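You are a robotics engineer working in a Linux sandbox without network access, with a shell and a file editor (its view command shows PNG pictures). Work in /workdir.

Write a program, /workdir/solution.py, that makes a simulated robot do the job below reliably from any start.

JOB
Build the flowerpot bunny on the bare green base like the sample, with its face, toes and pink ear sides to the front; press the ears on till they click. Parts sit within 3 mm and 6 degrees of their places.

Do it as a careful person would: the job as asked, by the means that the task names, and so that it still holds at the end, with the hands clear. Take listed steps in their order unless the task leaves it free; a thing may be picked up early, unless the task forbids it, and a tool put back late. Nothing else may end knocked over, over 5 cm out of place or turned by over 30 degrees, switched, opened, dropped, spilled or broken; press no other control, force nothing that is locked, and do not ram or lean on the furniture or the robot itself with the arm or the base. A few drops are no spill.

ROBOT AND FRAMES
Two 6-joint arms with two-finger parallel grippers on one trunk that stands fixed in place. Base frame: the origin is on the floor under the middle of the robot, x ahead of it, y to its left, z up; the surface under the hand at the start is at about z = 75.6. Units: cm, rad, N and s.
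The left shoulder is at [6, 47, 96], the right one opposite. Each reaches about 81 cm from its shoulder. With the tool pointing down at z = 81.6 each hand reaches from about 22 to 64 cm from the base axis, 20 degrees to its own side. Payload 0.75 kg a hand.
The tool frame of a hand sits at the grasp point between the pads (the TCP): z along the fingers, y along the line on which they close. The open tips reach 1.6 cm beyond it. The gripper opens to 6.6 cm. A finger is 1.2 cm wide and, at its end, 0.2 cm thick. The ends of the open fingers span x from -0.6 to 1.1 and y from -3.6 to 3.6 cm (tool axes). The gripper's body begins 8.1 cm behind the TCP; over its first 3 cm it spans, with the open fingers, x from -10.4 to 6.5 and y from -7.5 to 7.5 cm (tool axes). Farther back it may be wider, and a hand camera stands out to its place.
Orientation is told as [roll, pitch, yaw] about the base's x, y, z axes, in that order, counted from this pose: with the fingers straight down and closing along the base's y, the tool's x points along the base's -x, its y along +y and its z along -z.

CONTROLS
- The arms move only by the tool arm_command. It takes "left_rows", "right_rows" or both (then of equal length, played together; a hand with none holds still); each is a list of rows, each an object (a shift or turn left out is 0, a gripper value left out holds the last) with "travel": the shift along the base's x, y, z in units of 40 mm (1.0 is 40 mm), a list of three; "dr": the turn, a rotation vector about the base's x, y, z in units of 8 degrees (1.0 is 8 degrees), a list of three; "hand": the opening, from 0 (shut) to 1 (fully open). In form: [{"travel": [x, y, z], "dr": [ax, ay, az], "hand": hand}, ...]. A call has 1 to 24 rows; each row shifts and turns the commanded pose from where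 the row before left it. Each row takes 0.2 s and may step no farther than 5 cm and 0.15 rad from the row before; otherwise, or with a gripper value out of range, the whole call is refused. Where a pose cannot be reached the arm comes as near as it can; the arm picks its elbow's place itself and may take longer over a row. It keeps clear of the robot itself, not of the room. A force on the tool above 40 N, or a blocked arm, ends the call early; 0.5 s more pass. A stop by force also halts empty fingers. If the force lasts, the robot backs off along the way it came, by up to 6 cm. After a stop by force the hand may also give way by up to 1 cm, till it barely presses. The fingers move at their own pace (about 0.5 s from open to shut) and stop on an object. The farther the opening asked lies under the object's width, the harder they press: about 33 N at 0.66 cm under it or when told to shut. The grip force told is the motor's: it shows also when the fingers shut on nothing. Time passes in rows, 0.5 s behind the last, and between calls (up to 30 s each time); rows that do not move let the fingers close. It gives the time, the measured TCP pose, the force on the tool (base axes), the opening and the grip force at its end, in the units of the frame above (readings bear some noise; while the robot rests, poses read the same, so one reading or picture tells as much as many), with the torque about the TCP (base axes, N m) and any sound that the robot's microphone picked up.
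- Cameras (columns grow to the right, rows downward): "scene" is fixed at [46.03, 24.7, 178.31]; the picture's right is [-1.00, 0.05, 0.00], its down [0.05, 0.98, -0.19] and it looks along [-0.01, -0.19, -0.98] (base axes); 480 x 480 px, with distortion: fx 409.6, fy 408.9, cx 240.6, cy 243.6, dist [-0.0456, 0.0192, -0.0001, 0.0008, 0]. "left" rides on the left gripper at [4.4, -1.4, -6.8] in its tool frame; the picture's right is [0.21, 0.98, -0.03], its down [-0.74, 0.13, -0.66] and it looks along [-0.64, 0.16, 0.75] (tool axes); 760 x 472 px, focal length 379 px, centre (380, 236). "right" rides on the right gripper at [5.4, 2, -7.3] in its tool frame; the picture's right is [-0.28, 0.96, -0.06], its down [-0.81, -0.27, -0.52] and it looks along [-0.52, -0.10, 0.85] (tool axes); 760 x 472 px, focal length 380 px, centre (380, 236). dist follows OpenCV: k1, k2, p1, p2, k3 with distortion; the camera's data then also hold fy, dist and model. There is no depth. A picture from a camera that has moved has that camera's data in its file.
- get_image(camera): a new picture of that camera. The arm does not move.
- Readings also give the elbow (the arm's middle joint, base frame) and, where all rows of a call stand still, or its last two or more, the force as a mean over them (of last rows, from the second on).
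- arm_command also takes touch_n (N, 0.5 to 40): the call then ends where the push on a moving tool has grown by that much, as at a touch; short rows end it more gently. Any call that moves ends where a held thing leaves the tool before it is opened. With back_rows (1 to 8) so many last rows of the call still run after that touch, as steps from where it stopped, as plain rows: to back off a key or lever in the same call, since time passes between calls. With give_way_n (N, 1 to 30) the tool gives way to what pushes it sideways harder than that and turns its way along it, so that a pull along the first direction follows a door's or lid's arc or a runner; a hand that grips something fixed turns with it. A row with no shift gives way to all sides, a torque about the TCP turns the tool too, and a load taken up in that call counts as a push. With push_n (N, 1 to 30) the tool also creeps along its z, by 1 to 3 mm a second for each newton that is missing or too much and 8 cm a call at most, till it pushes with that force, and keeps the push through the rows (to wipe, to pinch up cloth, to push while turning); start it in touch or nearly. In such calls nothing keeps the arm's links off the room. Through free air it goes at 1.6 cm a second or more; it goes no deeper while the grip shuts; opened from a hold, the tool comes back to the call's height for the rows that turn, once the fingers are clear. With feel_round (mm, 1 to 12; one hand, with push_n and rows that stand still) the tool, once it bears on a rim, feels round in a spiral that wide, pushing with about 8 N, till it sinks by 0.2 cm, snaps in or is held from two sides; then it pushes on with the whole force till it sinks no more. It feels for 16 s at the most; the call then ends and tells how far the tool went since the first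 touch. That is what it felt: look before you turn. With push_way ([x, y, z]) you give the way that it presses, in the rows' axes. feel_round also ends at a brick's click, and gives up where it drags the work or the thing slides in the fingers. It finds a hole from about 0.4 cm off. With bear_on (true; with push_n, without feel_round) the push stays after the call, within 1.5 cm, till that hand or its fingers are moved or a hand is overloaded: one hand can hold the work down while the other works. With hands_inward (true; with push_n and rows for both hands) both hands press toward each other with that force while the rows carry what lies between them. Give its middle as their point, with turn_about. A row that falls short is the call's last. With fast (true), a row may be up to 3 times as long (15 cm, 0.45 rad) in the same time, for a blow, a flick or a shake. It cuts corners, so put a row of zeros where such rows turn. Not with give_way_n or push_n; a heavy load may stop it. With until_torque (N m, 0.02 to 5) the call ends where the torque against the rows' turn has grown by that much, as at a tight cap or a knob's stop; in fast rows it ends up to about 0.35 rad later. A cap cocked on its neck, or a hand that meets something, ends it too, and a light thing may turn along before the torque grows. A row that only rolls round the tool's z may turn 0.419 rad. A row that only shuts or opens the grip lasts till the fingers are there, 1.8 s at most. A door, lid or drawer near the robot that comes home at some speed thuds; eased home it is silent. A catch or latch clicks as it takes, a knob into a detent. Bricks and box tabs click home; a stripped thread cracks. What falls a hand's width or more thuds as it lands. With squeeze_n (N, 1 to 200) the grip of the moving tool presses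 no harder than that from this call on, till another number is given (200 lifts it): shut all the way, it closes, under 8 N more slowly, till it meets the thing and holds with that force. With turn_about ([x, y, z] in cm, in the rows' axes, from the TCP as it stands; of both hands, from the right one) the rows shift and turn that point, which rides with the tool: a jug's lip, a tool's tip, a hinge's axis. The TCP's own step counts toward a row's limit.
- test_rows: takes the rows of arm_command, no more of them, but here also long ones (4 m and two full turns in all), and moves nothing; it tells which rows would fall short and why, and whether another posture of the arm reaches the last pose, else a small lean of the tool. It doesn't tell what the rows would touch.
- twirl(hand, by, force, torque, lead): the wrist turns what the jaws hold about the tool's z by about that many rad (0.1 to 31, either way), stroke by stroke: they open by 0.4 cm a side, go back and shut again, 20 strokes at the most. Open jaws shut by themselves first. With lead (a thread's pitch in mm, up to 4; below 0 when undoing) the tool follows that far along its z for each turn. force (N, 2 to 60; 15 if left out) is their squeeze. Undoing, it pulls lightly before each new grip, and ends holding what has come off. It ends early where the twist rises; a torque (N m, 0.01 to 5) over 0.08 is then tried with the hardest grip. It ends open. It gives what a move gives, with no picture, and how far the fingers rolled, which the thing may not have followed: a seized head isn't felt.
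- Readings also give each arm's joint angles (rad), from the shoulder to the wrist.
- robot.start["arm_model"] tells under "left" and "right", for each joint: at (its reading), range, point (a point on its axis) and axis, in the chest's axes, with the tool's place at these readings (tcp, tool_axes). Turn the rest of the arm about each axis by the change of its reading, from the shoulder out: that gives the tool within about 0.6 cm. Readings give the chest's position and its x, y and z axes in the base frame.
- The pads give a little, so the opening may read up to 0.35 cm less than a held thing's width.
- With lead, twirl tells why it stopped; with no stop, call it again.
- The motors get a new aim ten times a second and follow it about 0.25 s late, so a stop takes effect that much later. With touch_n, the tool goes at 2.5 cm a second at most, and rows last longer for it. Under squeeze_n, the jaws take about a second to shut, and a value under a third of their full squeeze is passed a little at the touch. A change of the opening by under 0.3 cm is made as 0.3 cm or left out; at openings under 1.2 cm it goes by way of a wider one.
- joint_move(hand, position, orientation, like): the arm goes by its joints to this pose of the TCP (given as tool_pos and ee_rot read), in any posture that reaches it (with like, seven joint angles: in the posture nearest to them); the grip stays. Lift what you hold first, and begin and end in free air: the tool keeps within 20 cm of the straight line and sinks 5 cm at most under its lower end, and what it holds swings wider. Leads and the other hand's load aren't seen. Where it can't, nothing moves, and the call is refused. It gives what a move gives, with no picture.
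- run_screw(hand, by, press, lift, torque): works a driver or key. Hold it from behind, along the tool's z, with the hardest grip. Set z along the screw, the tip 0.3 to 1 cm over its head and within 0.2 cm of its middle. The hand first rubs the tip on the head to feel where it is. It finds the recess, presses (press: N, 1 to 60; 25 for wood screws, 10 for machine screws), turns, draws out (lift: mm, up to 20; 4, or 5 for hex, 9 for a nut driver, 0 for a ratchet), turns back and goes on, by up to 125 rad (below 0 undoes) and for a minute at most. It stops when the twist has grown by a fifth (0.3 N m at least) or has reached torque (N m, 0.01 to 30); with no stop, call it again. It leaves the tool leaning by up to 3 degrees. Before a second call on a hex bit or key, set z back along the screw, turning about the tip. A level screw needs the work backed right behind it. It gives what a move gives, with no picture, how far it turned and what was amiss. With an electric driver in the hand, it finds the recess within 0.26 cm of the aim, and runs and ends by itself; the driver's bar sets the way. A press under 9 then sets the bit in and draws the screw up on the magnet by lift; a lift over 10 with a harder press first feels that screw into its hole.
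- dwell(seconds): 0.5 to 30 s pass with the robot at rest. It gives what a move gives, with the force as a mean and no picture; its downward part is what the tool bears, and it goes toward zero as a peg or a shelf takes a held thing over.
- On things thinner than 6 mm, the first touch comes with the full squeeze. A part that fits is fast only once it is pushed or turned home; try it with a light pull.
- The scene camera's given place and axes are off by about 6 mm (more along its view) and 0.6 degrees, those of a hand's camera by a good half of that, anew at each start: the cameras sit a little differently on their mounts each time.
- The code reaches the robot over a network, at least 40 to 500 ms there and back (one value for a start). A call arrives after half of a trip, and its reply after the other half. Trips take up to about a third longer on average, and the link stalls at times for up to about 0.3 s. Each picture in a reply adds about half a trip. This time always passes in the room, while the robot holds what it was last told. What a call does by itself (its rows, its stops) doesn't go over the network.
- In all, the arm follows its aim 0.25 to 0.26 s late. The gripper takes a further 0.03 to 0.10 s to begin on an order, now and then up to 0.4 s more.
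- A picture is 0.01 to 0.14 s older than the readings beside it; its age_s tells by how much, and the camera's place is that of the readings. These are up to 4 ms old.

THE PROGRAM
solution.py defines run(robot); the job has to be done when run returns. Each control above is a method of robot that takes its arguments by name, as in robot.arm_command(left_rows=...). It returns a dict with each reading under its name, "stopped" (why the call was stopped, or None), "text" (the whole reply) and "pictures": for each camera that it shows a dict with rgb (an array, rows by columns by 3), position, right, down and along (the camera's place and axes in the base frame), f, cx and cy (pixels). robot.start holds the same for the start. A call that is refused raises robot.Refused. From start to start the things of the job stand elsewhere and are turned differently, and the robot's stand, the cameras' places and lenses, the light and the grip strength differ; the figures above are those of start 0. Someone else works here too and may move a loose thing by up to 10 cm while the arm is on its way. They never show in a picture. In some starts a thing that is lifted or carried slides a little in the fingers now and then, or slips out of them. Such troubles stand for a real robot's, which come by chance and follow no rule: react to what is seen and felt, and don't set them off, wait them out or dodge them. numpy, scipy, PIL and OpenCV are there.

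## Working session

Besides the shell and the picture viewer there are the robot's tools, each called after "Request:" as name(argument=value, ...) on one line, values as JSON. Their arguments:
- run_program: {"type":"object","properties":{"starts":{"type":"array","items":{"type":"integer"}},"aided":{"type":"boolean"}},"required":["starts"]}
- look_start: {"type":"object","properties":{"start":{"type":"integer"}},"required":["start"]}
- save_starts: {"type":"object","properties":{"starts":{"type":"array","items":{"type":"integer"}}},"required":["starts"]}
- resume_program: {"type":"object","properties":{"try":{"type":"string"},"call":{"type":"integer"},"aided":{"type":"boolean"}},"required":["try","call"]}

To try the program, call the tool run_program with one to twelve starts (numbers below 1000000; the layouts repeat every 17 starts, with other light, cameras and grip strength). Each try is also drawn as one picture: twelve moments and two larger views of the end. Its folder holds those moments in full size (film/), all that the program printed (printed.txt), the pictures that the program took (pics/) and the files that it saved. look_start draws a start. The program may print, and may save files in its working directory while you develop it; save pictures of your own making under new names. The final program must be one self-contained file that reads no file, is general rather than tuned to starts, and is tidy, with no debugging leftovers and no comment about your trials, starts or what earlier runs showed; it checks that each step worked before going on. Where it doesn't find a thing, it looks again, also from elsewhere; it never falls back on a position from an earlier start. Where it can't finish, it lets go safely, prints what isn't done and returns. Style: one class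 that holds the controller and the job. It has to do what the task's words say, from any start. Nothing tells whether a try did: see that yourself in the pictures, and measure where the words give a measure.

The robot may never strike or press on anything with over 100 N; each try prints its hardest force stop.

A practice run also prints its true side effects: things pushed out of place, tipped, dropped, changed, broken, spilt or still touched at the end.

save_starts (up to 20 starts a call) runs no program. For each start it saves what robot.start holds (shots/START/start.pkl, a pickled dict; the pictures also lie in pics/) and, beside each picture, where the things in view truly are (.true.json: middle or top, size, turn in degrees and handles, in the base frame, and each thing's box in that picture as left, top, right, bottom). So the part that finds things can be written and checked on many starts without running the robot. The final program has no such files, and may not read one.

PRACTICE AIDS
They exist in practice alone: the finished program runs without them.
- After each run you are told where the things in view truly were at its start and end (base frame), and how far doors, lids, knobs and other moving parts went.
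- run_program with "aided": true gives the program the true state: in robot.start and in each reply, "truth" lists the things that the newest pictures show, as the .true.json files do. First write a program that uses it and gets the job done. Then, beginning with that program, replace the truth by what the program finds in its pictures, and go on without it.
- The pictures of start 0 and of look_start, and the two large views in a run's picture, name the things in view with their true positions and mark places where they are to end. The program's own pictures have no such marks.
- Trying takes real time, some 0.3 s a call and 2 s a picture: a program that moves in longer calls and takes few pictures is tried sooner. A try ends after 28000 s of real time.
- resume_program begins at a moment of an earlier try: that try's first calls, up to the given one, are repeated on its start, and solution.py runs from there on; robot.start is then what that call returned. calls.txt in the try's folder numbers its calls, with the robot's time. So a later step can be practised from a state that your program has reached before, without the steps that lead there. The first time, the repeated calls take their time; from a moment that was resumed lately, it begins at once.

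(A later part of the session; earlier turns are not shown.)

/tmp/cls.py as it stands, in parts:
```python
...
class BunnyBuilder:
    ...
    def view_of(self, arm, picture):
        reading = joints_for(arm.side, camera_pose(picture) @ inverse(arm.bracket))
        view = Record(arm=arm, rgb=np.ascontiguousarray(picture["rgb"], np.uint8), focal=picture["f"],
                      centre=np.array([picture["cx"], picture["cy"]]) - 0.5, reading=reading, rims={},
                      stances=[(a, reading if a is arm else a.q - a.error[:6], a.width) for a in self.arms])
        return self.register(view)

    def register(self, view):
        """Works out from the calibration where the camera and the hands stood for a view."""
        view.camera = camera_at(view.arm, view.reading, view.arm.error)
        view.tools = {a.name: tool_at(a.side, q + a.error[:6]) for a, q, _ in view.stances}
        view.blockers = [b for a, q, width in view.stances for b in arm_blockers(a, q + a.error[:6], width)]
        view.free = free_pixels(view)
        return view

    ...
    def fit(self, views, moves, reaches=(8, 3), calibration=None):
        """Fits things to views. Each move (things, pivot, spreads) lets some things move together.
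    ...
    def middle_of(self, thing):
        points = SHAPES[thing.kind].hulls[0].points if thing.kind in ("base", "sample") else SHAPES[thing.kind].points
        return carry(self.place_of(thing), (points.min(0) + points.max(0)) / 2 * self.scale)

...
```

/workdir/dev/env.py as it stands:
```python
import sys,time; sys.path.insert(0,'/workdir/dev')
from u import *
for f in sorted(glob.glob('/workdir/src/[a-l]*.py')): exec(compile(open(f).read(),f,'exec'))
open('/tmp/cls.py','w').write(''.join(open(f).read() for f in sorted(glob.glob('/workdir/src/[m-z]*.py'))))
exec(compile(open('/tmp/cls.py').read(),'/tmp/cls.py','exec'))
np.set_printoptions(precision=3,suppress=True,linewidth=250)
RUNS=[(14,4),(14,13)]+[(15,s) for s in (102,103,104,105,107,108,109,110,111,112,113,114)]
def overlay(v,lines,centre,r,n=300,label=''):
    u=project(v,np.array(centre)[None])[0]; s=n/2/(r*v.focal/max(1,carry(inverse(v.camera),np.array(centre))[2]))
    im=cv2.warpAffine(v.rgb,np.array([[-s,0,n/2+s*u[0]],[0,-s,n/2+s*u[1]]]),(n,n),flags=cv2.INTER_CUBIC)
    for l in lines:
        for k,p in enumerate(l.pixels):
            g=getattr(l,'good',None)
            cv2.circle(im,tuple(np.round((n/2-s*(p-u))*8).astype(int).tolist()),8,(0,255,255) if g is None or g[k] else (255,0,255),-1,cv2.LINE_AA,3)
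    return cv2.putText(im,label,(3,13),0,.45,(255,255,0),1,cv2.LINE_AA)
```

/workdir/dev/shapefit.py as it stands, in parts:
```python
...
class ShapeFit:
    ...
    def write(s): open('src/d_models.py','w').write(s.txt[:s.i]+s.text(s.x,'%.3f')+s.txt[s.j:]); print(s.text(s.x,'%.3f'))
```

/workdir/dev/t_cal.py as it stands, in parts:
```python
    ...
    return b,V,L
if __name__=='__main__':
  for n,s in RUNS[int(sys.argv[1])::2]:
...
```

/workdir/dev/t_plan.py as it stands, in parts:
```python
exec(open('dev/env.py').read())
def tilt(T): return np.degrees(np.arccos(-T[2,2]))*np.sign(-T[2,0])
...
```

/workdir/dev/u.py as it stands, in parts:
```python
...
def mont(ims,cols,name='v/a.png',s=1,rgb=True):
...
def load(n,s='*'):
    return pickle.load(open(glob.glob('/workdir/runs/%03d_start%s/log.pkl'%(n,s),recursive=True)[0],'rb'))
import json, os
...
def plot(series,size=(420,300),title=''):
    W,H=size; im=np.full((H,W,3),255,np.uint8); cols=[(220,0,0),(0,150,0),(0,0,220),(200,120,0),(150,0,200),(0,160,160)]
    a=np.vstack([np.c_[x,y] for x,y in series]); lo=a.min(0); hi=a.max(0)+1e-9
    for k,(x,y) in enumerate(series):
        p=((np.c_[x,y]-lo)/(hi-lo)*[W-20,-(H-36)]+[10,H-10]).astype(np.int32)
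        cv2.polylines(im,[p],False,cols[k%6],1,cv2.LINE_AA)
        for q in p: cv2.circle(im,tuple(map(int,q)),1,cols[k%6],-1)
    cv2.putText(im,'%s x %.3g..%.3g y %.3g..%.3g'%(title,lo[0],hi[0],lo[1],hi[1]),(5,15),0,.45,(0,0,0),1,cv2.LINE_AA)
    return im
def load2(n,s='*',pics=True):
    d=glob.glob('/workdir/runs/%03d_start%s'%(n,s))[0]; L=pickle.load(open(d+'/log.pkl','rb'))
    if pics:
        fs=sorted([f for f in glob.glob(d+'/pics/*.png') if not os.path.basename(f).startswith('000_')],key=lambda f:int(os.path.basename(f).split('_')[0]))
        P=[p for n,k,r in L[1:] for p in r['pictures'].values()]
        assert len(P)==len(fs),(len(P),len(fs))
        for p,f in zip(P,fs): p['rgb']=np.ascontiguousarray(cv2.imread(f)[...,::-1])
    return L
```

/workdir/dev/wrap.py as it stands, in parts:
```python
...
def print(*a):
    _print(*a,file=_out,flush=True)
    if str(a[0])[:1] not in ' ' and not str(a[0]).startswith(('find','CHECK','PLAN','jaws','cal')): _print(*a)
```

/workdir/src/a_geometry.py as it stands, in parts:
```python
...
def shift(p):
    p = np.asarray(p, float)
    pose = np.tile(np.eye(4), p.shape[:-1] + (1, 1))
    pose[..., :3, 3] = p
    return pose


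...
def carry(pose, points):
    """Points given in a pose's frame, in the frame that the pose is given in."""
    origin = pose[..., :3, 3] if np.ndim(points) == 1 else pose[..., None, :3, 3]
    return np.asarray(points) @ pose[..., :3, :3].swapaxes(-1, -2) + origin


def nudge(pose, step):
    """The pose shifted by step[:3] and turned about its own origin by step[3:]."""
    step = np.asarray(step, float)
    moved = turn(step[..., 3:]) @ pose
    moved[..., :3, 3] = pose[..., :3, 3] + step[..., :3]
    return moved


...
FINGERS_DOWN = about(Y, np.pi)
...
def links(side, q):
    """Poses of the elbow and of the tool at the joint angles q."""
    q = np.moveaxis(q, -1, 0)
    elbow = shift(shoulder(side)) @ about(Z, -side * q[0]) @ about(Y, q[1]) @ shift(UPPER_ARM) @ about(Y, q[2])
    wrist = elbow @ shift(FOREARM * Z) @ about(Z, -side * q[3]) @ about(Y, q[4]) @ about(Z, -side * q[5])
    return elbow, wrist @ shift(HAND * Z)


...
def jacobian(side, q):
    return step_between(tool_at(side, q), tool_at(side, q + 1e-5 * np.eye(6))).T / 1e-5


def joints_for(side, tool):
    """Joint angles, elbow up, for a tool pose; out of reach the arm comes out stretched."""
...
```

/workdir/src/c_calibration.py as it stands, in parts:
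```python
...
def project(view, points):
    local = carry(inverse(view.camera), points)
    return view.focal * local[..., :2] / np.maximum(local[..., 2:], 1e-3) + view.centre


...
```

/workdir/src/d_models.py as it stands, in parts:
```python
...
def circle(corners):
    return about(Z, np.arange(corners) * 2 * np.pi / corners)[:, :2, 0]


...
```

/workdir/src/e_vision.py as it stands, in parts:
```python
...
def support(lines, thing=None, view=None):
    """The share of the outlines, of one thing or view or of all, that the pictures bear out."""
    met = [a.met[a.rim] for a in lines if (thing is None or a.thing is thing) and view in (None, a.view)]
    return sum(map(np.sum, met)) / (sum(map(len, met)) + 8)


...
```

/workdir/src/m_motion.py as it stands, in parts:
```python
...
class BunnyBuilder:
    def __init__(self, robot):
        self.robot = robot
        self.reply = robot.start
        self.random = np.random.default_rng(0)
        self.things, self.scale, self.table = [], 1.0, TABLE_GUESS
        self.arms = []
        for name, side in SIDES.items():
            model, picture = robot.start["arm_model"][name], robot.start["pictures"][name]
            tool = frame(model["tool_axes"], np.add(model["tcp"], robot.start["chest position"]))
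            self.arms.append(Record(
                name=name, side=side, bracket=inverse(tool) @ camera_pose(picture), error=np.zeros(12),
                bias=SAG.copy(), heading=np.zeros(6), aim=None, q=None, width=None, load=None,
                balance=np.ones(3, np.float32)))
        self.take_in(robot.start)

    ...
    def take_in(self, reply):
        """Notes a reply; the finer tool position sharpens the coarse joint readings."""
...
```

```bash
cd /workdir && grep -v '^find\|travel' runs/016_start105/out.txt | sed 's/  */ /g; s/support//; s/\[ /[/g; s/ \]/]/g; s/0\././g' | awk '/creep/{printf "c%s ", $2; next} /CHECK/{printf "%s %s ",$1,$2; next} {print}' | cut -c1-130
```

```text
jaws .87 [.231 .164 -.06 -.002 -.003 -.003]
jaws .83 [-.339 -.053 .274 .001 -.002 -.002]
cal 481 [-.03 .01 -.032 .019 .001 -.045] .00049
CHECKPOINT 58 PLAN 0 paw right .07
 60 confirm paw  [.63] all .63 moved [.14 -. .02] [-.1 -.5 .]
c1  62 confirm paw  [.62] all .62 moved [.02 -.01 -.02] [-.3 -.4 .2]
c1  at [-.03 -.04 -.05]
 width 2.31 2.3105207948124837
 68 held paw  [.49] all .49 moved [.01 .03 .03] [-.5 .6 -.6]
 viewpoint 3.47 dist 26 dip 62
 71 base base  [.59] all .59 moved [-.01 -.13 -.12] [. .1 .4]
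c1  76 sight paw  [.52, .41] all .57 moved [-.08 .03 .07] [.1 1.7 -.1]
 offset [.02 -.02 2.15] [-.14 -.15 2.02]
c3  81 sight paw  [.53, .34] all .56 moved [-. . -.04] [.2 -.9 .3]
 offset [-.07 -.04 1.14] [-.09 -.05 1.16]
c1  down [.01 .12 -.13] [-2.1, -2.0, 6.9]
 85 sight paw  [.55, .49] all .59 moved [-. . -.] [-.1 -.1 .1]
 offset [.01 .12 .62] [-.02 .11 .63]
c3  90 sight paw  [.53, .47] all .57 moved [.01 . .03] [.1 .6 -.]
 offset [.04 -.03 1.26] [.07 -.02 1.24]
c2  down [.12 .03 -.24] [-.7, -.8, 5.3]
 95 sight paw  [.55, .51] all .60 moved [-. -. -.02] [.1 .2 -.1]
 offset [.12 .03 .51] [.12 .04 .52]
c5  102 sight paw  [.55, .43] all .57 moved [. . .] [-.1 .1 .1]
 offset [.04 -.05 1.15] [.07 -.03 1.16]
c3  down [.09 -.07 -.53] [.5, .2, 2.2]
 home [.12 -.04 .04] [.4, -.5, 4.5]
 112 seated paw  [.63, .56] all .62 moved [-.11 .03 -.01] [.6 .6 -.6]
 SEATED paw [.046 .002 .017 .008 .004 -.008]
CHECKPOINT 112 PLAN 1 paw left 1.43
 115 confirm paw  [.62] all .62 moved [.16 . -.02] [. -.5 .4]
c1  117 confirm paw  [.56] all .56 moved [.03 -. -.02] [.7 .4 .7]
c2  at [-.1 -.01 -.07]
 width 3.36 3.372111430266868
 124 held paw  [.49] all .49 moved [-.09 .03 .01] [.6 1. .5]
 viewpoint 2.15 dist 17 dip 58
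 127 base base  [.6] all .58 moved [.22 .1 .12] [.3 -.1 -.1]
c1  131 sight paw  [.47, .23] all .41 moved [.03 .05 -.08] [-1.6 -1.1 -.7]
 offset [-.1 -.01 2.2] [-.04 .12 2.27]
c2  135 sight paw  [.32, .42] all .41 moved [.02 .02 -.04] [.9 -3.2 .6]
 offset [.03 .01 1.12] [.08 .07 1.11]
c6  down [.02 -.08 -.24] [-1.5, -.1, 2.7]
 144 sight paw  [.32, .28] all .37 moved [.04 -.01 -.03] [.5 3. -.2]
 offset [.02 -.08 .51] [-.01 -.08 .54]
c2  148 sight paw  [.35, .43] all .48 moved [-.01 -. .02] [1. -1.5 -.3]
 offset [.08 .02 1.24] [.15 -. 1.21]
c7  down [.16 -.16 -.1] [.3, -1.0, 2.6]
 158 sight paw  [.32, .23] all .37 moved [-.01 -.01 .01] [-.9 .3 .4]
 offset [.16 -.16 .65] [.08 -.21 .62]
c3  163 sight paw  [.4, .29] all .41 moved [-.01 .02 .01] [.2 1.5 .]
 offset [.07 -.04 1.43] [.14 -.05 1.48]
c3  down [.04 -.08 -.19] [1.4, -1.4, 6.2]
 169 sight paw  [.36, .28] all .39 moved [. -. -.01] [-.2 -2. .3]
 offset [.04 -.08 .55] [-.02 -.07 .54]
c2  173 sight paw  [.41, .35] all .41 moved [.02 -.01 -.01] [.5 1.7 -.6]
 offset [.04 .02 1.35] [.12 -.09 1.32]
c4  down [-.01 -.02 -.36] [1.2, -1.9, 2.1]
 home [-.04 .04 .03] [-5.2, 7.3, 1.1]
 184 seated paw  [.58, .38] all .51 moved [-.01 .05 .] [-.4 -. -.7]
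 SEATED paw [-.029 .007 .013 -.005 -.003 -.001]
CHECKPOINT 184 PLAN 2 carrot right 1.16
 186 confirm carrot  [.71] all .71 moved [.09 -.12 -.02] [-. -. -.1]
c1  188 confirm carrot  [.65] all .65 moved [.06 -.01 -.02] [. -.1 -.]
c2  at [-.01 -.07 -.09]
 width 1.44 1.5611626991976242
 195 held carrot  [.52] all .52 moved [-.24 .1 .03] [-.9 -1. -.8]
 viewpoint 1.91 dist 18 dip 61
 198 base base  [.67] all .64 moved [-.08 -.17 -.08] [-.3 -.1 .4]
c1  202 sight carrot  [.41, .49] all .62 moved [-.03 -.09 -.05] [.1 .2 .6]
 offset [-.03 -.18 2.41] [-.14 -.34 2.41]
c1  205 sight carrot  [.44, .46] all .61 moved [-.01 -.01 .01] [. -.1 .1]
 offset [.01 -.02 1.51] [-.04 -.01 1.51]
c5  down [. . -.57] [-5.1, -2.2, 3.2]
 home [.12 .08 .03] [-2.0, -1.6, 6.4]
 217 seated carrot  [.55, .48] all .61 moved [-.14 -.11 .03] [-.3 -.5 -.3]
 SEATED carrot [.016 -.02 .046 -.007 -.006 -.01]
CHECKPOINT 217 PLAN 3 pot left .47
 219 confirm pot  [.51] all .51 moved [.01 -. -.08] [.2 .7 .]
c2  222 confirm pot  [.52] all .52 moved [-.02 -.02 -.05] [.2 .1 .]
c1  at [.04 -.18 .09]
 width 4.93 4.787565610872713
 228 held pot  [.57] all .57 moved [.12 .02 -.05] [-.5 1.1 .1]
 viewpoint 3.21 dist 26 dip 64
 230 base base  [.56] all .54 moved [.21 .07 .08] [.2 -. -.2]
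c2  236 sight pot  [.58, .56] all .59 moved [-.05 -.08 .] [.5 -.1 -.3]
 offset [.1 .1 9.48] [.31 .18 9.45]
c1  239 sight pot  [.6, .51] all .61 moved [-.02 -. .01] [-.1 -.1 .2]
 offset [.06 -.02 3.8] [.06 -.02 3.8]
c7  down [-.05 -.13 -.16] [.0, -2.0, 1.5]
 249 sight pot  [.61, .49] all .61 moved [-.01 . -.] [-. . .1]
 offset [-.05 -.13 3.17] [-.07 -.1 3.19]
c4  255 sight pot  [.6, .45] all .58 moved [-.05 .01 .04] [.1 -.1 -.2]
 offset [.06 -. 4.] [.07 -.04 3.92]
c3  down [.13 -.06 -.29] [1.5, -1.2, 2.4]
 261 sight pot  [.61, .48] all .61 moved [.04 -. -.03] [-.1 .2 .2]
 offset [.13 -.06 3.04] [.11 -.01 3.1]
c2  265 sight pot  [.58, .48] all .60 moved [.02 -. .] [-.1 .1 .]
 offset [.08 -. 3.87] [.09 -.02 3.87]
c1  down [.02 -.05 -.32] [-9.6, 8.6, 1.0]
 home [-. -.21 .28] [2.8, -1.5, 2.2]
 273 seated pot  [.54, .41] all .61 moved [-.06 .26 -.23] [.1 -. 1.1]
 SEATED pot [-.031 -.004 .024 -.002 -.004 .005]
CHECKPOINT 273 PLAN 4 ruff left .61
 275 confirm ruff  [.58] all .58 moved [.21 .14 -.15] [-.9 .6 -.2]
c3  279 confirm ruff  [.57] all .57 moved [.02 . -.02] [-.1 .2 -.]
c1  at [-.04 .02 .01]
 width 4.93 4.995720637432397
 285 held ruff  [.52] all .52 moved [-.1 .06 .09] [.3 -.3 .2]
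 viewpoint 2.99 dist 20 dip 61
 288 base base  [.54] all .54 moved [-.14 -.1 -.23] [-.1 -.3 -.1]
c3  294 sight ruff  [.48, .09] all .51 moved [.11 -.04 -.11] [-. .6 -.4]
 offset [-.09 .04 4.] [-.22 .2 3.97]
c2  298 sight ruff  [.47, .13] all .51 moved [-.01 -.01 .06] [.1 -.1 .1]
 offset [. . 3.38] [.01 -.08 3.31]
c7  down [.05 -.13 -.26] [1.2, -2.2, 2.3]
 308 sight ruff  [.45, .11] all .51 moved [-.01 -. -.03] [.1 . -.1]
 offset [.05 -.13 2.61] [.06 -.11 2.63]
c2  312 sight ruff  [.44, .2] all .49 moved [.04 -.01 -.11] [.1 -.1 .]
 offset [.01 -.03 3.46] [-.04 .14 3.55]
c3  down [.02 -.13 -.2] [2.4, -1.2, 6.2]
 318 sight ruff  [.43, .07] all .50 moved [-.03 .01 .08] [-.1 1.3 .3]
 offset [.02 -.13 2.67] [.06 -.25 2.6]
c2  322 sight ruff  [.43, .09] all .49 moved [. .02 .01] [-.5 1.8 .2]
 offset [-.01 -.03 3.28] [-. -.08 3.27]
c5  down [-.08 -.08 -.21] [2.0, -1.0, 3.6]
 330 sight ruff  [.44, .1] all .50 moved [-.02 -.01 .01] [.2 -.2 -.1]
 offset [-.08 -.08 2.66] [-.1 -.09 2.67]
c2  334 sight ruff  [.42, .22] all .49 moved [.04 -.01 -.1] [.4 .2 .1]
 offset [. -.01 3.38] [-.03 .12 3.45]
c7  down [.03 -.06 -.34] [-.9, .6, 2.1]
 home [.13 -.07 .2] [1.1, -1.8, 2.6]
 348 seated ruff  [.71, .36] all .55 moved [-.08 .08 -.32] [-1.2 .9 -1.4]
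 SEATED ruff [.039 -.01 -.073 -.026 .016 -.019]
CHECKPOINT 348 PLAN 5 head left .88
 350 confirm head  [.64] all .64 moved [.13 -.08 -.03] [-.1 -. .4]
c1  352 confirm head  [.57] all .57 moved [.02 .02 .] [.1 -.1 -.2]
c3  at [-.07 -.13 .09]
 width 4.97 5.15183690735216
 360 held head  [.35] all .35 moved [-.1 .02 .08] [-.6 . -.6]
 viewpoint 2.25 dist 18 dip 60
 363 base base  [.55] all .61 moved [.25 .22 .11] [.2 .2 .1]
c1  367 sight head  [.53, .67] all .54 moved [-.04 .11 -.01] [-.2 -.1 -.]
 offset [.06 .1 3.46] [.3 .27 3.45]
c2  371 sight head  [.51, .23] all .41 moved [-.01 -.02 .] [.1 .1 -.1]
 offset [.05 .04 2.35] [-.06 .02 2.31]
c7  down [.06 -.05 -.26] [.3, -2.1, 1.7]
 381 sight head  [.5, .15] all .38 moved [.03 -.02 -.02] [-. -.1 .2]
 offset [.06 -.05 1.77] [-. -.08 1.79]
c5  388 sight head  [.52, .17] all .39 moved [.01 -.01 .01] [. -.1 -.]
 offset [-.29 .02 2.35] [-.28 . 2.33]
c7  down [.03 -.1 -.26] [1.3, -1.4, 4.8]
 398 sight head  [.52, .14] all .38 moved [.01 -. -.02] [-. .6 .]
 offset [.03 -.1 1.77] [. -.08 1.77]
c4  404 sight head  [.53, .59] all .49 moved [-.02 .05 .02] [-. . -.]
 offset [-.02 .07 2.67] [.15 .12 2.66]
c7  down [.07 -.08 -.31] [.4, -1.3, 2.0]
 home [.29 -.33 1.03] [-.6, -.1, 6.9]
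 418 seated head  [.05, .09] all .34 moved [-.12 -.06 .] [1.3 1.8 -1.6]
 SEATED head [.002 -.423 .998 .003 .017 -.026]
CHECKPOINT 418 PLAN 6 ear right .37
 421 confirm ear  [.37] all .37 moved [.06 -.02 -.02] [.1 .5 1.6]
c1  423 confirm ear  [.33] all .33 moved [-.01 .01 -.04] [.1 .2 -.8]
c2  at [-.03 -.01 .04]
 width .88 .9575131221745428
 430 held ear  [.39] all .39 moved [.02 -.05 .36] [.2 2.1 .2]
 viewpoint 1.92 dist 15 dip 64
 433 base base  [.68] all .35 moved [-.25 -.04 -.07] [.1 .2 -.2]
c1  437 sight ear  [.17, .54] all .44 moved [-.28 .02 -.32] [-1.1 -3.6 1.9]
 offset [-.12 -.07 2.07] [-.02 -.59 2.26]
c3  442 sight ear  [.13, .57] all .44 moved [.09 .04 -.01] [-.6 1.9 -.2]
 offset [-.01 .08 1.35] [.01 .05 1.42]
c7  down [-.08 -.12 -.91] [-6.6, -4.5, -.2]
 home [-.01 -. -.14] [8.5, 5.7, 1.6]
Traceback (most recent call last):
 File "solution.py", line 1310, in run
 b.work()
 ~~~~~~^^
 File "solution.py", line 1266, in work
 self.fill(seat)
 ~~~~~~~~~^^^^^^
 File "solution.py", line 1256, in fill
 return self.insert(plan.arm, seat, plan.poses[best])
 ~~~~~~~~~~~^^^^^^^^^^^^^^^^^^^^^^^^^^^^^^^^^^
 File "solution.py", line 1235, in insert
 raise SystemExit # DEV
 ^^^^^^^^^^^^^^^^
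SystemExit

wall 693 cpu 77
```

```bash
cd /workdir && grep -v '^find' runs/016_start110/out.txt | sed 's/  */ /g; s/support//; s/\[ /[/g; s/ \]/]/g; s/0\././g' | head -42; grep travel runs/016_start104/out.txt
```

```text
jaws .86 [-.166 -.078 .287 .002 .001 .003]
jaws .75 [.454 .321 -.449 -.002 -.003 .002]
cal 506 [.019 -.012 .001 .018 -.003 -.01] .00039
CHECKPOINT 58 t 94.0
PLAN 0 paw left 1.25
 travel left cost .9 2 [.66 .12 2.32 -.26 .62 1.22]
 60 confirm paw  [.47] all .47 moved [.12 -.03 .05] [-.5 -.1 -1.8]
 creep 2 [.06 .04 .02] [2. -2. -4. -5. -3. 8.]
 63 confirm paw  [.46] all .46 moved [. .01 .03] [-.5 .3 -.1]
 creep 1 [.01 -.05 .12] [1. -16. -6. -2. -2. 4.]
 at [.04 -. .04]
 width 2.24 2.250182783209334
 69 held paw  [.52] all .52 moved [-.02 . -.02] [-1.2 -.6 -.6]
 viewpoint 3.67 dist 27 dip 64
 travel right cost 1.3 4 [.56 .7 1.23 .43 1.03 -2.39]
 72 base base  [.57] all .57 moved [-.18 -.02 .03] [.1 .3 -.3]
 travel left cost 1.7 5 [.92 .83 1. -.14 1.21 .99]
 creep 3 [.04 -. -.03] [3. -2. -12. -3. -1. 3.]
 79 sight paw  [.59, .33] all .54 moved [.03 -.04 .03] [-.3 -.8 .2]
 offset [.03 -.01 2.2] [-.09 -.1 2.14]
 creep 5 [.03 .1 -.] [4. -25. -14. -1. 3. 3.]
 86 sight paw  [.58, .22] all .52 moved [.02 -.01 -.01] [.1 .3 -.]
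 offset [.03 .1 1.23] [.01 .09 1.23]
 creep 7 [-.01 .02 -.05] [2. -25. -12. 1. -5. 3.]
 down [.02 . -.24] [-5.3, 7.0, 4.1]
 96 sight paw  [.56, .34] all .52 moved [. -.01 -.] [.3 -.1 -.]
 offset [.02 . .49] [.01 -.01 .49]
 creep 2 [.04 -.09 -.01] [3. -29. -9. -2. -. 4.]
 100 sight paw  [.58, .25] all .53 moved [-.01 -. -.01] [-.1 .1 .]
 offset [.04 -.09 1.22] [.07 -.11 1.24]
 creep 2 [.01 .03 -.] [3. -28. -8. -1. -1. 5.]
 down [.02 -.08 -.21] [-1.0, .8, 4.1]
 105 sight paw  [.55, .3] all .51 moved [. -. -.] [.1 .1 -.1]
 offset [.02 -.08 .52] [. -.07 .52]
 creep 3 [-.03 .01 -.01] [-2. -31. -2. -3. -5. -2.]
 110 sight paw  [.58, .28] all .52 moved [-.01 . .] [-.2 -.2 .2]
 offset [-.03 .01 1.22] [. .01 1.22]
 creep 3 [.02 .04 -.] [-. -31. 1. -1. -6. -3.]
 down [.05 .06 -.24] [-2.8, 4.3, 3.4]
 116 sight paw  [.57, .35] all .52 moved [.02 -.01 -.02] [.2 .1 -.1]
 offset [.05 .06 .49] [.02 .04 .51]
 creep 2 [.02 .07 .05] [1. -32. -4. -1. -6. -1.]
  travel left cost 1.7 2 [1.03 0.83 1.1  0.28 0.96 2.3 ]
  travel left cost 1.7 2 [ 0.2 -0.1  1.6  0.   1.3  0. ]
  travel right cost 1.9 5 [ 1.51  0.71  1.68 -1.08  1.43 -0.38]
lf.travel(watcher, self.viewpoint(watcher, marks, stances, [(stage @ arm.bracket)[:3, 3]]))
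  File "solution.py", line 1110, in travel
```

```bash
cd /workdir && cat > dev/sysid.py <<'E'
def dataset(n,s):
    L=load2(n,s,False); b=BunnyBuilder(Record(start=L[0][2])); aim={}; D=[]
    for i,(nm,k,r) in enumerate(L[1:],1):
        if nm in('get_image','test_rows'): continue
        prev={a.name:a.q.copy() for a in b.arms}; b.take_in(r)
        if nm=='joint_move':
            T=shift(k['position']); T[:3,:3]=Rotation.from_euler('xyz',k['orientation']).as_matrix(); aim[k['hand']]=T@FINGERS_DOWN
        for a in b.arms:
            rows=k.get(a.name+'_rows')
            if rows and a.name in aim:
                path=[aim[a.name]]
                for w in rows: path.append(nudge(path[-1],np.r_[np.multiply(w.get('travel',[0,0,0]),4),np.radians(8*np.array(w.get('dr',[0,0,0])))]))
                aim[a.name]=path[-1]
                if r['stopped'] or any('out of reach' in x for x in r): del aim[a.name]; continue
                J=jacobian(a.side,a.q); W=np.r_[np.array(r[a.name+'_contact_force'])/100,r[a.name+'_torque']]
                D.append(Record(i=i,side=a.side,q=a.q.copy(),q0=prev[a.name],cmd=joints_for(a.side,np.array(path)),tau=-J.T@W,F=np.array(r[a.name+'_contact_force']),J=J,tool=a.tool,rows=len(rows),grip='hand' in rows[0],width=a.width,path=path))
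    return D
E
cat > /tmp/d.py <<'E'
exec(open('dev/env.py').read()); exec(open('dev/sysid.py').read())
def scat(sets,title,size=(330,250)):
    W,H=size; im=np.full((H,W,3),255,np.uint8); a=np.vstack([np.c_[x,y] for x,y in sets]); lo=a.min(0); hi=a.max(0)+1e-9
    for c,(x,y) in zip([(220,0,0),(0,0,220),(0,160,0),(0,0,0)],sets):
        for p in ((np.c_[x,y]-lo)/(hi-lo)*[W-20,-(H-36)]+[10,H-10]).astype(int).tolist(): cv2.circle(im,p,2,c,-1)
    return cv2.putText(im,'%s x %.3g..%.3g y %.3g..%.3g'%(title,lo[0],hi[0],lo[1],hi[1]),(5,15),0,.4,(0,0,0),1,cv2.LINE_AA)
import inspect; open('dev/sysid.py','a').write(inspect.getsource(scat))
D=[d for d in dataset(16,105) if d.side==1 and not d.grip]
E=np.array([d.cmd[-1]-d.q for d in D])*1e3; T=np.array([d.tau for d in D]); M=np.array([d.q-d.q0 for d in D])*1e3
ims=[scat([(E[:,j],T[:,j])],'tau/err %d'%(j+1)) for j in range(6)]+[scat([(np.arcsinh(M[:,j]),E[:,j])],'err/move %d'%(j+1)) for j in range(6)]+[scat([(np.arcsinh(M[:,j]),T[:,j])],'tau/move %d'%(j+1)) for j in (0,1,2,4)]
mont(ims,4)
E
python3 /tmp/d.py
```

```text
(no output)
```

View /workdir/v/a.png

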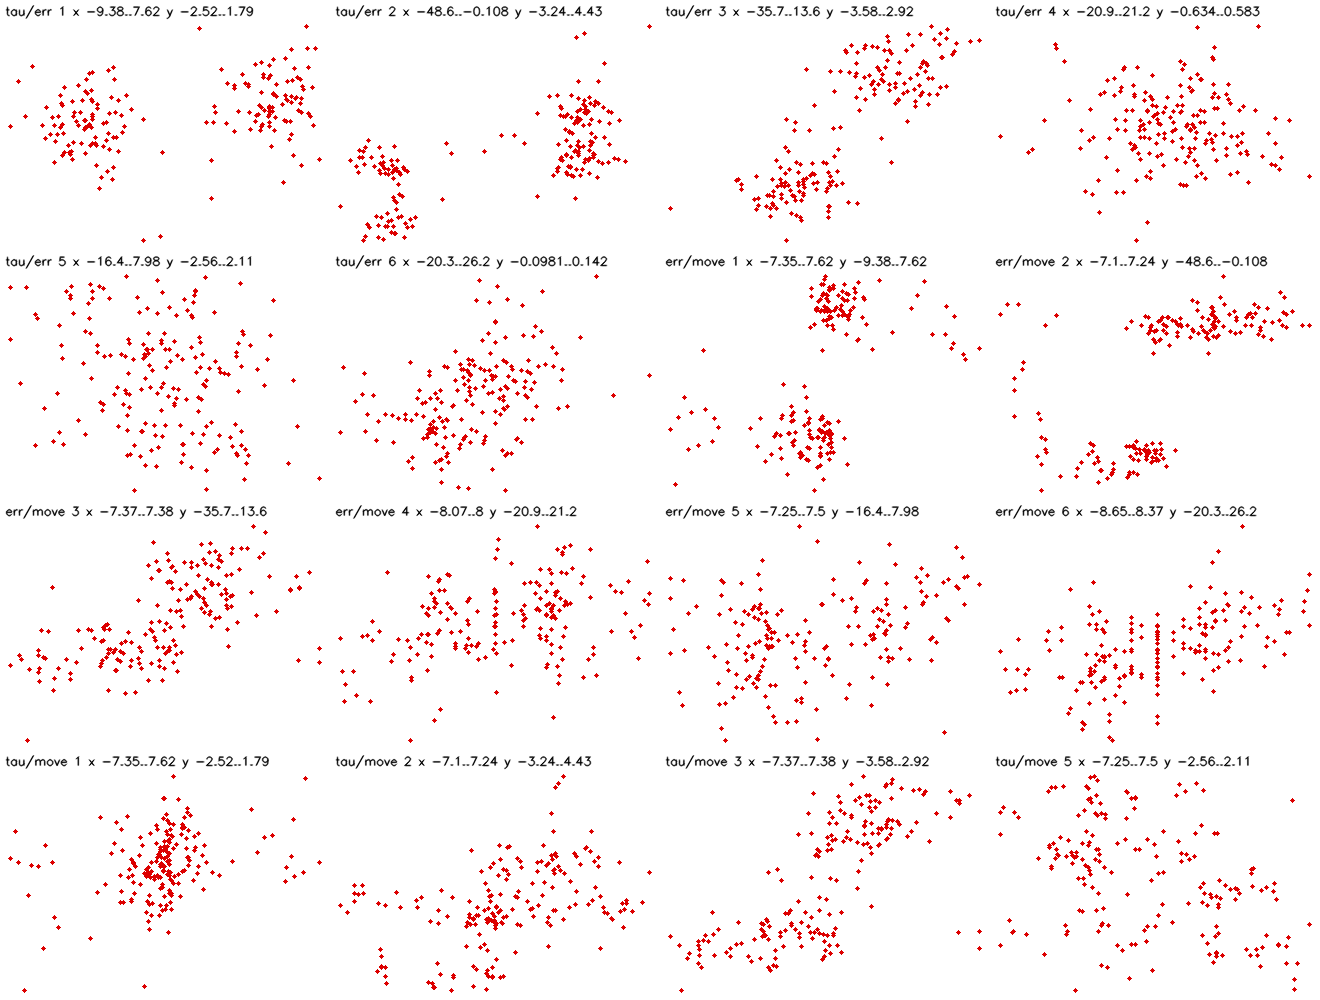

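```bash
cd /workdir && cat > /tmp/d.py <<'E'
exec(open('dev/env.py').read()); exec(open('dev/sysid.py').read())
np.set_printoptions(formatter={'float':lambda x:'%5.1f'%x})
D=[d for d in dataset(16,105) if d.side==1]
for d in D:
    if 372<=d.i<=379 or 389<=d.i<=396 or 405<=d.i<=416 or 354<=d.i<=358:
        print(d.i,d.rows,'G' if d.grip else ' ','dcmd',(d.cmd[-1]-d.cmd[0])*1e3,'dq',(d.q-d.q0)*1e3,'e',(d.cmd[-1]-d.q)*1e3)
print(d.q)
E
python3 /tmp/d.py; cat dev/e2.py; ls runs/013*; head -12 runs/013*/printed.txt
```

```text
354 4   dcmd [  1.9  66.9  21.3 -94.4 -56.8 102.5] dq [  2.2  64.8  11.6 -108.0 -60.4 124.0] e [  6.7  -7.3  -2.6  -5.4   0.0   4.6]
355 1   dcmd [  0.3   2.7 -13.3  -1.2   9.6  -7.8] dq [  0.0   4.8  -1.6   9.9  11.7 -17.0] e [  7.0  -9.5 -14.4 -16.6  -2.1  13.8]
356 1   dcmd [  0.3  -0.2  -0.4  -7.2  -5.5  14.4] dq [  1.6  -0.4  -0.3  -8.9  -0.4  10.0] e [  5.7  -9.3 -14.4 -14.9  -7.2  18.2]
357 1   dcmd [ -9.6   9.9  -0.4 -14.1  -8.1  16.4] dq [ -0.1   7.7   0.9 -11.9 -13.7  14.0] e [ -3.8  -7.2 -15.7 -17.1  -1.6  20.6]
358 2 G dcmd [  0.0   0.0   0.0   0.0   0.0   0.0] dq [ -0.7   3.1  -4.9  -5.1   5.2   7.0] e [ -3.1 -10.2 -10.8 -12.1  -6.8  13.6]
372 1   dcmd [ -9.8   0.3   3.1  -1.3  -7.5   0.9] dq [  0.0  -0.4   2.0   0.0  -5.9  -2.0] e [ -3.5 -39.6  -1.6   1.4 -10.2   5.0]
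373 1   dcmd [ -0.6  -0.3   0.8   0.9  -0.8   6.9] dq [  0.1  -0.2   6.8   0.0  -9.1   7.0] e [ -4.2 -39.8  -7.6   2.3  -2.0   4.9]
374 1   dcmd [ -0.6  -0.2 -15.3   0.9   8.6  -9.3] dq [ -2.1  -1.0  -0.9  13.0  10.6 -12.0] e [ -2.7 -38.9 -22.0  -9.8  -3.9   7.5]
375 1   dcmd [  9.6   0.4  -2.7  -9.9  -5.7   9.9] dq [  0.4   1.2  -7.9 -18.0  -1.5  12.0] e [  6.6 -39.7 -16.8  -1.8  -8.2   5.4]
376 1   dcmd [  0.4  -0.3  14.0   6.9  -0.8  -9.3] dq [  1.3  -1.3   4.1  -1.8  -7.1   2.0] e [  5.7 -38.7  -6.9   6.9  -1.9  -5.9]
377 1   dcmd [ -0.3  26.5 -12.4   4.9   7.4  -4.5] dq [  0.9   0.1  -0.0   3.8  10.0   0.0] e [  4.5 -12.4 -19.3   8.0  -4.5 -10.5]
378 1   dcmd [ -9.9   0.4  -0.4   2.6  -6.6  -4.5] dq [ -0.2  -0.1  -2.4   7.0  -5.2 -12.0] e [ -5.2 -11.9 -17.3   3.7  -5.8  -3.0]
379 5   dcmd [ -0.8  10.9  23.4  -5.6 -20.2   9.9] dq [ -2.1   8.4   9.3  -0.0 -18.6   0.0] e [ -3.9  -9.3  -3.3  -1.9  -7.4   6.9]
389 1   dcmd [ -1.4   2.2   0.6  -6.1 -11.2   6.5] dq [ -1.3   3.0   0.1 -11.9  -5.0   7.0] e [ -6.5 -12.2  -9.0   5.1 -13.7  -2.6]
390 1   dcmd [ -0.7  -0.4  -0.3   7.4  -2.9  -9.6] dq [ -2.3   0.7  -0.7   6.9  -8.6  -9.0] e [ -4.9 -13.2  -8.6   5.6  -8.0  -3.2]
391 1   dcmd [  9.7 -26.8   0.1   0.2   6.3   7.8] dq [  0.5  -0.7   1.0   7.1   3.8   0.0] e [  4.4 -39.4  -9.5  -1.3  -5.6   4.6]
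392 1   dcmd [  0.4  -0.4 -12.5  -7.1  -0.0   1.8] dq [  0.3  -0.4  -4.8  -8.9   0.2   7.0] e [  4.4 -39.3 -17.2   0.6  -5.8  -0.7]
393 1   dcmd [  0.2  -0.1  14.4   4.3  -0.2  -8.4] dq [ -0.3  -1.1   0.7  -0.0  -1.5  -5.0] e [  4.9 -38.4  -3.6   4.9  -4.4  -4.1]
394 1   dcmd [  0.4  26.5   2.0   1.3   0.8   6.6] dq [  0.3  -0.6   1.6   0.0   1.8   3.0] e [  5.0 -11.4  -3.2   6.2  -5.5  -0.5]
395 1   dcmd [  0.2   0.8   1.0   1.3  -0.3  -7.2] dq [  0.4   0.5   1.3   2.1   0.1  -2.0] e [  4.8 -11.0  -3.4   5.5  -6.0  -5.7]
396 5   dcmd [ -0.0  11.0  10.6  -0.9 -25.2   1.1] dq [ -0.0   7.2  12.1   2.0 -26.7   0.0] e [  4.8  -7.2  -4.9   2.6  -4.5  -4.6]
405 1   dcmd [  3.1   2.6  16.6  -2.8 -10.6   4.9] dq [  2.3   4.5  -1.6 -12.0  -6.2  14.0] e [  5.8 -11.5  -3.7   6.3  -5.8  -4.6]
406 1   dcmd [  0.5  -0.1   2.8   8.8  -0.2 -11.0] dq [  1.1  -1.2   3.2   6.9  -0.9  -9.0] e [  5.3 -10.4  -4.1   8.2  -5.2  -6.6]
407 1   dcmd [ -0.1   0.6   0.9   1.7   0.3   0.4] dq [  0.2   0.3   3.1   9.0  -0.7 -10.0] e [  4.9 -10.1  -6.3   0.9  -4.2   3.7]
408 1   dcmd [ -0.3   0.4 -13.0  -6.7   4.7  12.4] dq [  0.4  -0.2   0.6  -3.9   5.5   3.0] e [  4.2  -9.5 -19.9  -1.9  -5.0  13.1]
409 1   dcmd [ -9.5   0.5  -1.3  -1.4  -6.6   4.6] dq [ -0.6   2.3  -2.4  -0.1  -7.1  12.0] e [ -4.6 -11.3 -18.8  -3.2  -4.5   5.6]
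410 1   dcmd [ -0.1 -26.9   0.1  -1.3   5.7  -8.6] dq [ -0.7  -0.0  -0.7  -2.1   5.6  -2.0] e [ -4.0 -38.1 -18.1  -2.4  -4.4  -1.0]
411 1   dcmd [  0.3  -0.8  12.5  -0.0  -5.7  -1.4] dq [  0.4   0.4   0.6  -2.9  -6.7   0.0] e [ -4.1 -39.3  -6.1   0.5  -3.3  -2.5]
412 4   dcmd [  0.1  35.6  10.3   0.6 -18.4  -0.1] dq [ -0.9   6.3   9.6   7.2 -19.9  -8.0] e [ -3.1 -10.1  -5.4  -6.1  -1.8   5.4]
413 5   dcmd [  0.0  22.7  17.1  -2.5 -39.8   8.8] dq [  0.8  12.8   9.4  -9.2 -40.1  10.0] e [ -4.0  -0.1   2.2   0.6  -1.5   4.2]
414 2 G dcmd [  0.0   0.0   0.0   0.0   0.0   0.0] dq [  0.1   0.4  -0.8   0.0   0.7   0.0] e [ -4.1  -0.5   3.0   0.6  -2.2   4.2]
415 6   dcmd [ -0.1 -111.7 -129.7  10.9 183.2 -16.5] dq [ -3.1 -75.0 -102.3  14.1 183.5 -21.0] e [ -1.0 -37.2 -24.3  -2.7  -2.5   8.7]
416 2 G dcmd [  0.0   0.0   0.0   0.0   0.0   0.0] dq [  0.2   0.1  -1.6  -5.0   0.8   6.0] e [ -1.2 -37.2 -22.7   2.3  -3.3   2.7]
[  0.5   1.0   0.9   1.2   1.1   1.7]
def tilt(az,t,flip=0):
    return rv([0,0,np.radians(az)])@rv([0,-np.radians(t),0])@DOWN@rv([0,0,np.pi*flip])
def run(robot):
    d=Fine(robot); h='left'; k=d.kin[h]
    G=pose(tilt(-10,45),[48,4,97])
    d.go(h,G)
    q0=k.fitq(G,k.aik(G))
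    def jq(q,tag):
        T=k.fk(q); t0=time.time()
        like=np.zeros(7); like[J6]=q
        d.last=robot.joint_move(hand=h,position=list(map(float,T[:3,3])),orientation=list(map(float,Rot.from_matrix(T[:3,:3]@DOWN).as_euler('xyz'))),like=list(map(float,like)))
        d.cmd[h]=T; d.rec(tag,h)
        print(tag,d.last['time'],round(time.time()-t0,2),((q-q0)*1e3).round(1),((d.qm(h)-q0)*1e3).round(1))
    dr=np.array([1,1,-1,1,1,1.])
    for i in list(range(0,40,8))+list(range(40,56,1))+[55,55,55]+list(range(55,15,-4)):
        jq(q0+dr*i*1e-3,'ramp')
    print(d.last['text'])
    d.save()
calls.txt
film
film.png
log.pkl
pics
printed.txt
solution.py
ramp 5.2 0.62 [0. 0. 0. 0. 0. 0.] [-6.7  9.4 16.7  8.2  6.  -6.5]
ramp 6.3 0.86 [ 8.  8. -8.  8.  8.  8.] [ 3.5 16.  11.3  6.5  7.3 10.5]
ramp 7.2 0.57 [ 16.  16. -16.  16.  16.  16.] [10.9 23.5  2.3 19.2 17.  15.1]
ramp 8.1 0.58 [ 24.  24. -24.  24.  24.  24.] [18.1 32.3 -4.2 22.5 21.8 23.5]
ramp 9.1 0.62 [ 32.  32. -32.  32.  32.  32.] [ 25.6  40.2 -13.8  34.7  30.4  25.9]
ramp 10.1 0.67 [ 40.  40. -40.  40.  40.  40.] [ 36.4  49.1 -21.1  35.9  40.2  35.3]
ramp 11.1 0.61 [ 41.  41. -41.  41.  41.  41.] [ 36.5  49.2 -22.8  39.5  44.5  35.7]
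ramp 12.0 0.76 [ 42.  42. -42.  42.  42.  42.] [ 37.3  51.6 -27.2  41.5  45.1  35.6]
ramp 12.9 0.53 [ 43.  43. -43.  43.  43.  43.] [ 37.5  55.1 -31.4  45.2  48.6  35.5]
ramp 13.9 0.58 [ 44.  44. -44.  44.  44.  44.] [ 37.5  55.  -31.3  45.4  48.2  35.4]
ramp 14.8 0.57 [ 45.  45. -45.  45.  45.  45.] [ 40.   55.2 -31.6  45.1  48.2  38.2]
ramp 15.8 0.57 [ 46.  46. -46.  46.  46.  46.] [ 40.5  56.1 -31.1  47.1  49.7  40.4]
```

```bash
cd /workdir && cat > /tmp/d.py <<'E'
exec(open('dev/env.py').read()); exec(open('dev/sysid.py').read())
np.set_printoptions(formatter={'float':lambda x:'%5.2f'%x})
R={}
for s in (105,110,104):
  A=dataset(16,s)
  for side in (1,-1):
    D=[d for d in A if d.side==side]
    E=np.array([d.cmd[-1]-d.q for d in D])*1e3; M=np.array([d.q-d.q0 for d in D])*1e3
    Ml=np.array([d.cmd[-1]-d.cmd[max(0,len(d.cmd)-3)] for d in D])*1e3
    S=np.sign(M)*(abs(M)>2.5)*(np.sign(Ml)==np.sign(M))
    # gravity arms
    G=np.array([-d.J[2]/50 for d in D]); o=[]; res=np.full(E.shape,np.nan)
    for j in range(6):
        m=S[:,j]!=0; X_=np.c_[S[:,j],G[:,j]]; c=np.linalg.lstsq(X_[m],E[m,j],rcond=None)[0]; res[m,j]=(E[:,j]-X_@c)[m]
        if j>2: res[:,j]=E[:,j]-X_@c
        o.append('%.1f %.0f (%.1f)'%(*c,np.nanstd(res[:,j])))
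    print(s,side,len(D),' | '.join(o))
    C=np.array([d.J@r for d,r in zip(D,res)])*[.01,.01,.01,1,1,1]
    for i in range(1,len(D)):
        R.setdefault('G' if D[i].grip else min(D[i].rows,6),[]).append(C[i]-C[i-1] if not D[i].grip else D[i].J@M[i]*[.01,.01,.01,1,1,1]*(1 if D[i].width>6.4 else np.nan))
    R.setdefault('abs',[]).extend(C)
    for i in range(1,len(D)):
        if not D[i].grip: R.setdefault('w%d'%min(D[i].rows,6),[]).append(D[i].J[:,3:]@(res[i]-res[i-1])[3:]*[.01,.01,.01,1,1,1])
for k,v in R.items():
    v=np.array(v); v=v[np.isfinite(v).all(1)]
    if len(v)>3: print(k,len(v),v.std(0))
E
python3 /tmp/d.py
```

```text
105 1 207 4.7 -15401238822 (1.8) | 14.3 -21 (3.9) | 8.3 -11 (5.5) | 1.3 -43 (5.6) | 1.5 -23 (4.4) | 4.8 -15596091887 (6.8)
105 -1 100 3.0 2420598235 (2.3) | 11.8 -20 (4.0) | 6.3 -14 (4.0) | 0.7 -24 (4.0) | 1.0 -17 (3.6) | 3.9 19935795517 (4.6)
110 1 63 4.7 92630936919 (2.9) | 11.7 -20 (4.3) | 6.4 -16 (6.2) | 1.2 -18 (3.1) | 0.8 -18 (5.0) | 5.5 0 (5.3)
110 -1 17 5.5 9217581103 (2.9) | 11.1 -18 (4.8) | 10.6 -14 (7.5) | 4.3 -15 (2.5) | 2.1 -2 (4.0) | 3.0 0 (4.5)
104 1 28 4.3 33752352886 (1.9) | 10.1 -17 (3.7) | 9.8 -17 (3.7) | 1.3 -18 (2.8) | 1.9 2 (4.6) | 5.8 17592186044 (3.8)
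104 -1 15 3.1 97669454400 (2.3) | 8.6 -18 (3.2) | 7.5 -13 (3.9) | 2.5 -21 (2.0) | 0.5 -14 (4.6) | 6.3 44330442287 (2.8)
6 50 [ 1.30  1.06  3.02  5.10  7.97  4.29]
G 6 [ 0.23  0.21  0.80  2.44  1.89  1.86]
abs 102 [ 0.98  0.89  1.67  3.49  4.34  3.36]
w6 118 [ 0.85  0.92  0.57  5.29  4.78  5.72]
w5 14 [ 0.68  0.85  0.33  4.73  2.75  4.71]
w3 24 [ 0.81  0.91  0.60  5.15  4.74  4.88]
w1 207 [ 0.76  0.85  0.48  4.80  4.44  4.87]
w4 31 [ 0.89  0.75  0.43  4.35  4.64  4.24]
```

```bash
cd /workdir && cat > /tmp/d.py <<'E'
exec(open('dev/env.py').read()); exec(open('dev/sysid.py').read())
np.set_printoptions(formatter={'float':lambda x:'%5.2f'%x})
def heights(side,q):
    e,t=links(side,q); return np.stack([e[...,2,3],carry(t,-20*Z)[...,2],t[...,2,3]],-1)
rows=[]
for k,(n,s) in enumerate([(16,105),(16,110),(16,104)]+RUNS):
    for d in dataset(n,s):
        if d.grip: continue
        M=(d.q-d.q0)*1e3; Ml=(d.cmd[-1]-d.cmd[max(0,len(d.cmd)-3)])
        S=np.sign(M)*(abs(M)>12)*(np.sign(Ml)==np.sign(M))
        G=(heights(d.side,d.q+1e-5*np.eye(6))-heights(d.side,d.q))/1e-5
        rows.append((k*2+(d.side<0),(d.cmd[-1]-d.q)*1e3,S,G))
A,E,S,G=map(np.array,zip(*rows))
for j in range(6):
    m=S[:,j]!=0; X_=np.c_[S[:,j],G[:,j].round(3)][m]; c=np.linalg.lstsq(X_,E[m,j],rcond=None)[0]; print(j+1,m.sum(),c.round(3).tolist(),'%.1f'%(E[m,j]-X_@c).std(),end='  ')
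    g=(G[:,j]@[.35,.6,.3]).round(3); X_=np.c_[S[:,j],g,S[:,j]*abs(g)][m]; c=np.linalg.lstsq(X_,E[m,j],rcond=None)[0]; r=E[m,j]-X_@c; print(c.round(3).tolist(),'%.1f'%r.std())
    if j<3: print('   per arm friction',np.array([(r*S[m,j])[A[m]==a].mean() for a in np.unique(A)]).std().round(2),'bias',np.array([r[A[m]==a].mean() for a in np.unique(A)]).std().round(2), np.array([(r*S[m,j])[A[m]==a].mean() for a in range(12)]))
E
python3 /tmp/d.py
```

```text
1 401 [4.162, 0.0, 0.0, 0.0] 2.7  [4.162, 0.0, 0.0] 2.7
   per arm friction 0.95 bias 0.78 [-0.04 -1.48  0.77  1.47  0.07 -0.74  0.51 -0.19  0.27  1.16  0.14 -1.09]
2 532 [11.366, 0.225, 0.254, 0.082] 3.8  [-0.045, 0.421, 0.261] 3.2
   per arm friction 0.85 bias 0.93 [-0.13  0.04  0.92  1.45 -0.04 -0.83 -0.51 -0.36  1.04 -1.91 -0.00 -0.42]
3 591 [7.565, 0.0, 0.403, -0.062] 5.5  [11.079, 0.34, -0.108] 5.5
   per arm friction 1.55 bias 1.7 [ 1.28 -2.22 -3.10  2.08  1.44 -1.08  0.74  0.25  0.36  0.16 -0.15 -0.48]
4 541 [1.984, -0.0, -2276.911, -2.518] 3.8  [2.003, 1.453, 0.071] 3.8
5 611 [1.584, 0.0, 439.39, 0.944] 4.2  [1.497, 1.224, 0.069] 4.2
6 583 [5.413, 0.0, 0.0, 0.0] 4.8  [5.413, 0.0, 0.0] 4.8
```

```bash
cd /workdir && cat > dev/replay.py <<'E'
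_LC={}
def fits(n,s): return pickle.load(open(glob.glob('/workdir/runs/%03d_start%d/fits.pkl'%(n,s))[0],'rb'))
def pic_of(n,s,call):
    if (n,s) not in _LC:
        d=glob.glob('/workdir/runs/%03d_start%s'%(n,s))[0]; L=load2(n,s,False)
        fs=sorted([f for f in glob.glob(d+'/pics/*.png') if not os.path.basename(f).startswith('000_')],key=lambda f:int(os.path.basename(f).split('_')[0]))
        I=[i for i,x in enumerate(L) if i and x[2]['pictures']]; _LC[n,s]=L,dict(zip(I[::-1],fs[::-1]))
    L,F=_LC[n,s]; p=dict(list(L[call][2]['pictures'].values())[0]); p['rgb']=cv2.imread(F[call])[...,::-1]; return p,L[call][2].get('truth')
def restore(n,s,entry,before=True):
    st,thing,vs,moves,a,bef=pickle.loads(entry[2]); b=object.__new__(BunnyBuilder); vars(b).update(st); V=[]
    for w in vs:
        p,tr=pic_of(n,s,w.call); v=b.view_of(w.arm,p); v.stances=w.stances; v.truth=tr; V.append(b.register(v))
    if before:
        for t,p in bef: t.pose=p
    return b,thing,V,moves,a
def draw(b,thing,V,L,r=4.5,n=300,label='',dots=True):
    for l in L: l.good=l.met>.3
    o=[]
    for i,v in enumerate(V):
        c=b.middle_of(thing); im=overlay(v,[l for l in L if l.view==i and dots],c,r,n)
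        up=np.diff(project(v,np.array([c,c+Z])),axis=0)[0]; k=int(np.round(np.arctan2(up[0],up[1])/(np.pi/2)))
        o.append(cv2.putText(np.ascontiguousarray(np.rot90(im,-k)),label+' %.2f'%support(L,thing,i),(3,13),0,.45,(255,255,0),1,cv2.LINE_AA))
    return o
if __name__=='__main__' and sys.argv[0].endswith('see.py'):
    ims=[]
    for n,s,calls in eval(sys.argv[1]):
        for e in fits(n,s):
            if e[0] in calls:
                b,t,V,moves,a=restore(n,s,e); L=b.fit(V,moves,*a); ims+=draw(b,t,V,L,float(os.environ.get('R',4.5)),int(os.environ.get('N',300)),'%d:%d'%(s,e[0]),not os.environ.get('RAW'))
    mont(ims,int(os.environ.get('C',4)))
E
echo "exec(open('/workdir/dev/env.py').read()); exec(open('/workdir/dev/replay.py').read())" > dev/see.py
python3 dev/see.py "[(16,110,[96]),(16,105,[135,205,239,298,371,418,442])]"
```

```text
(no output)
```

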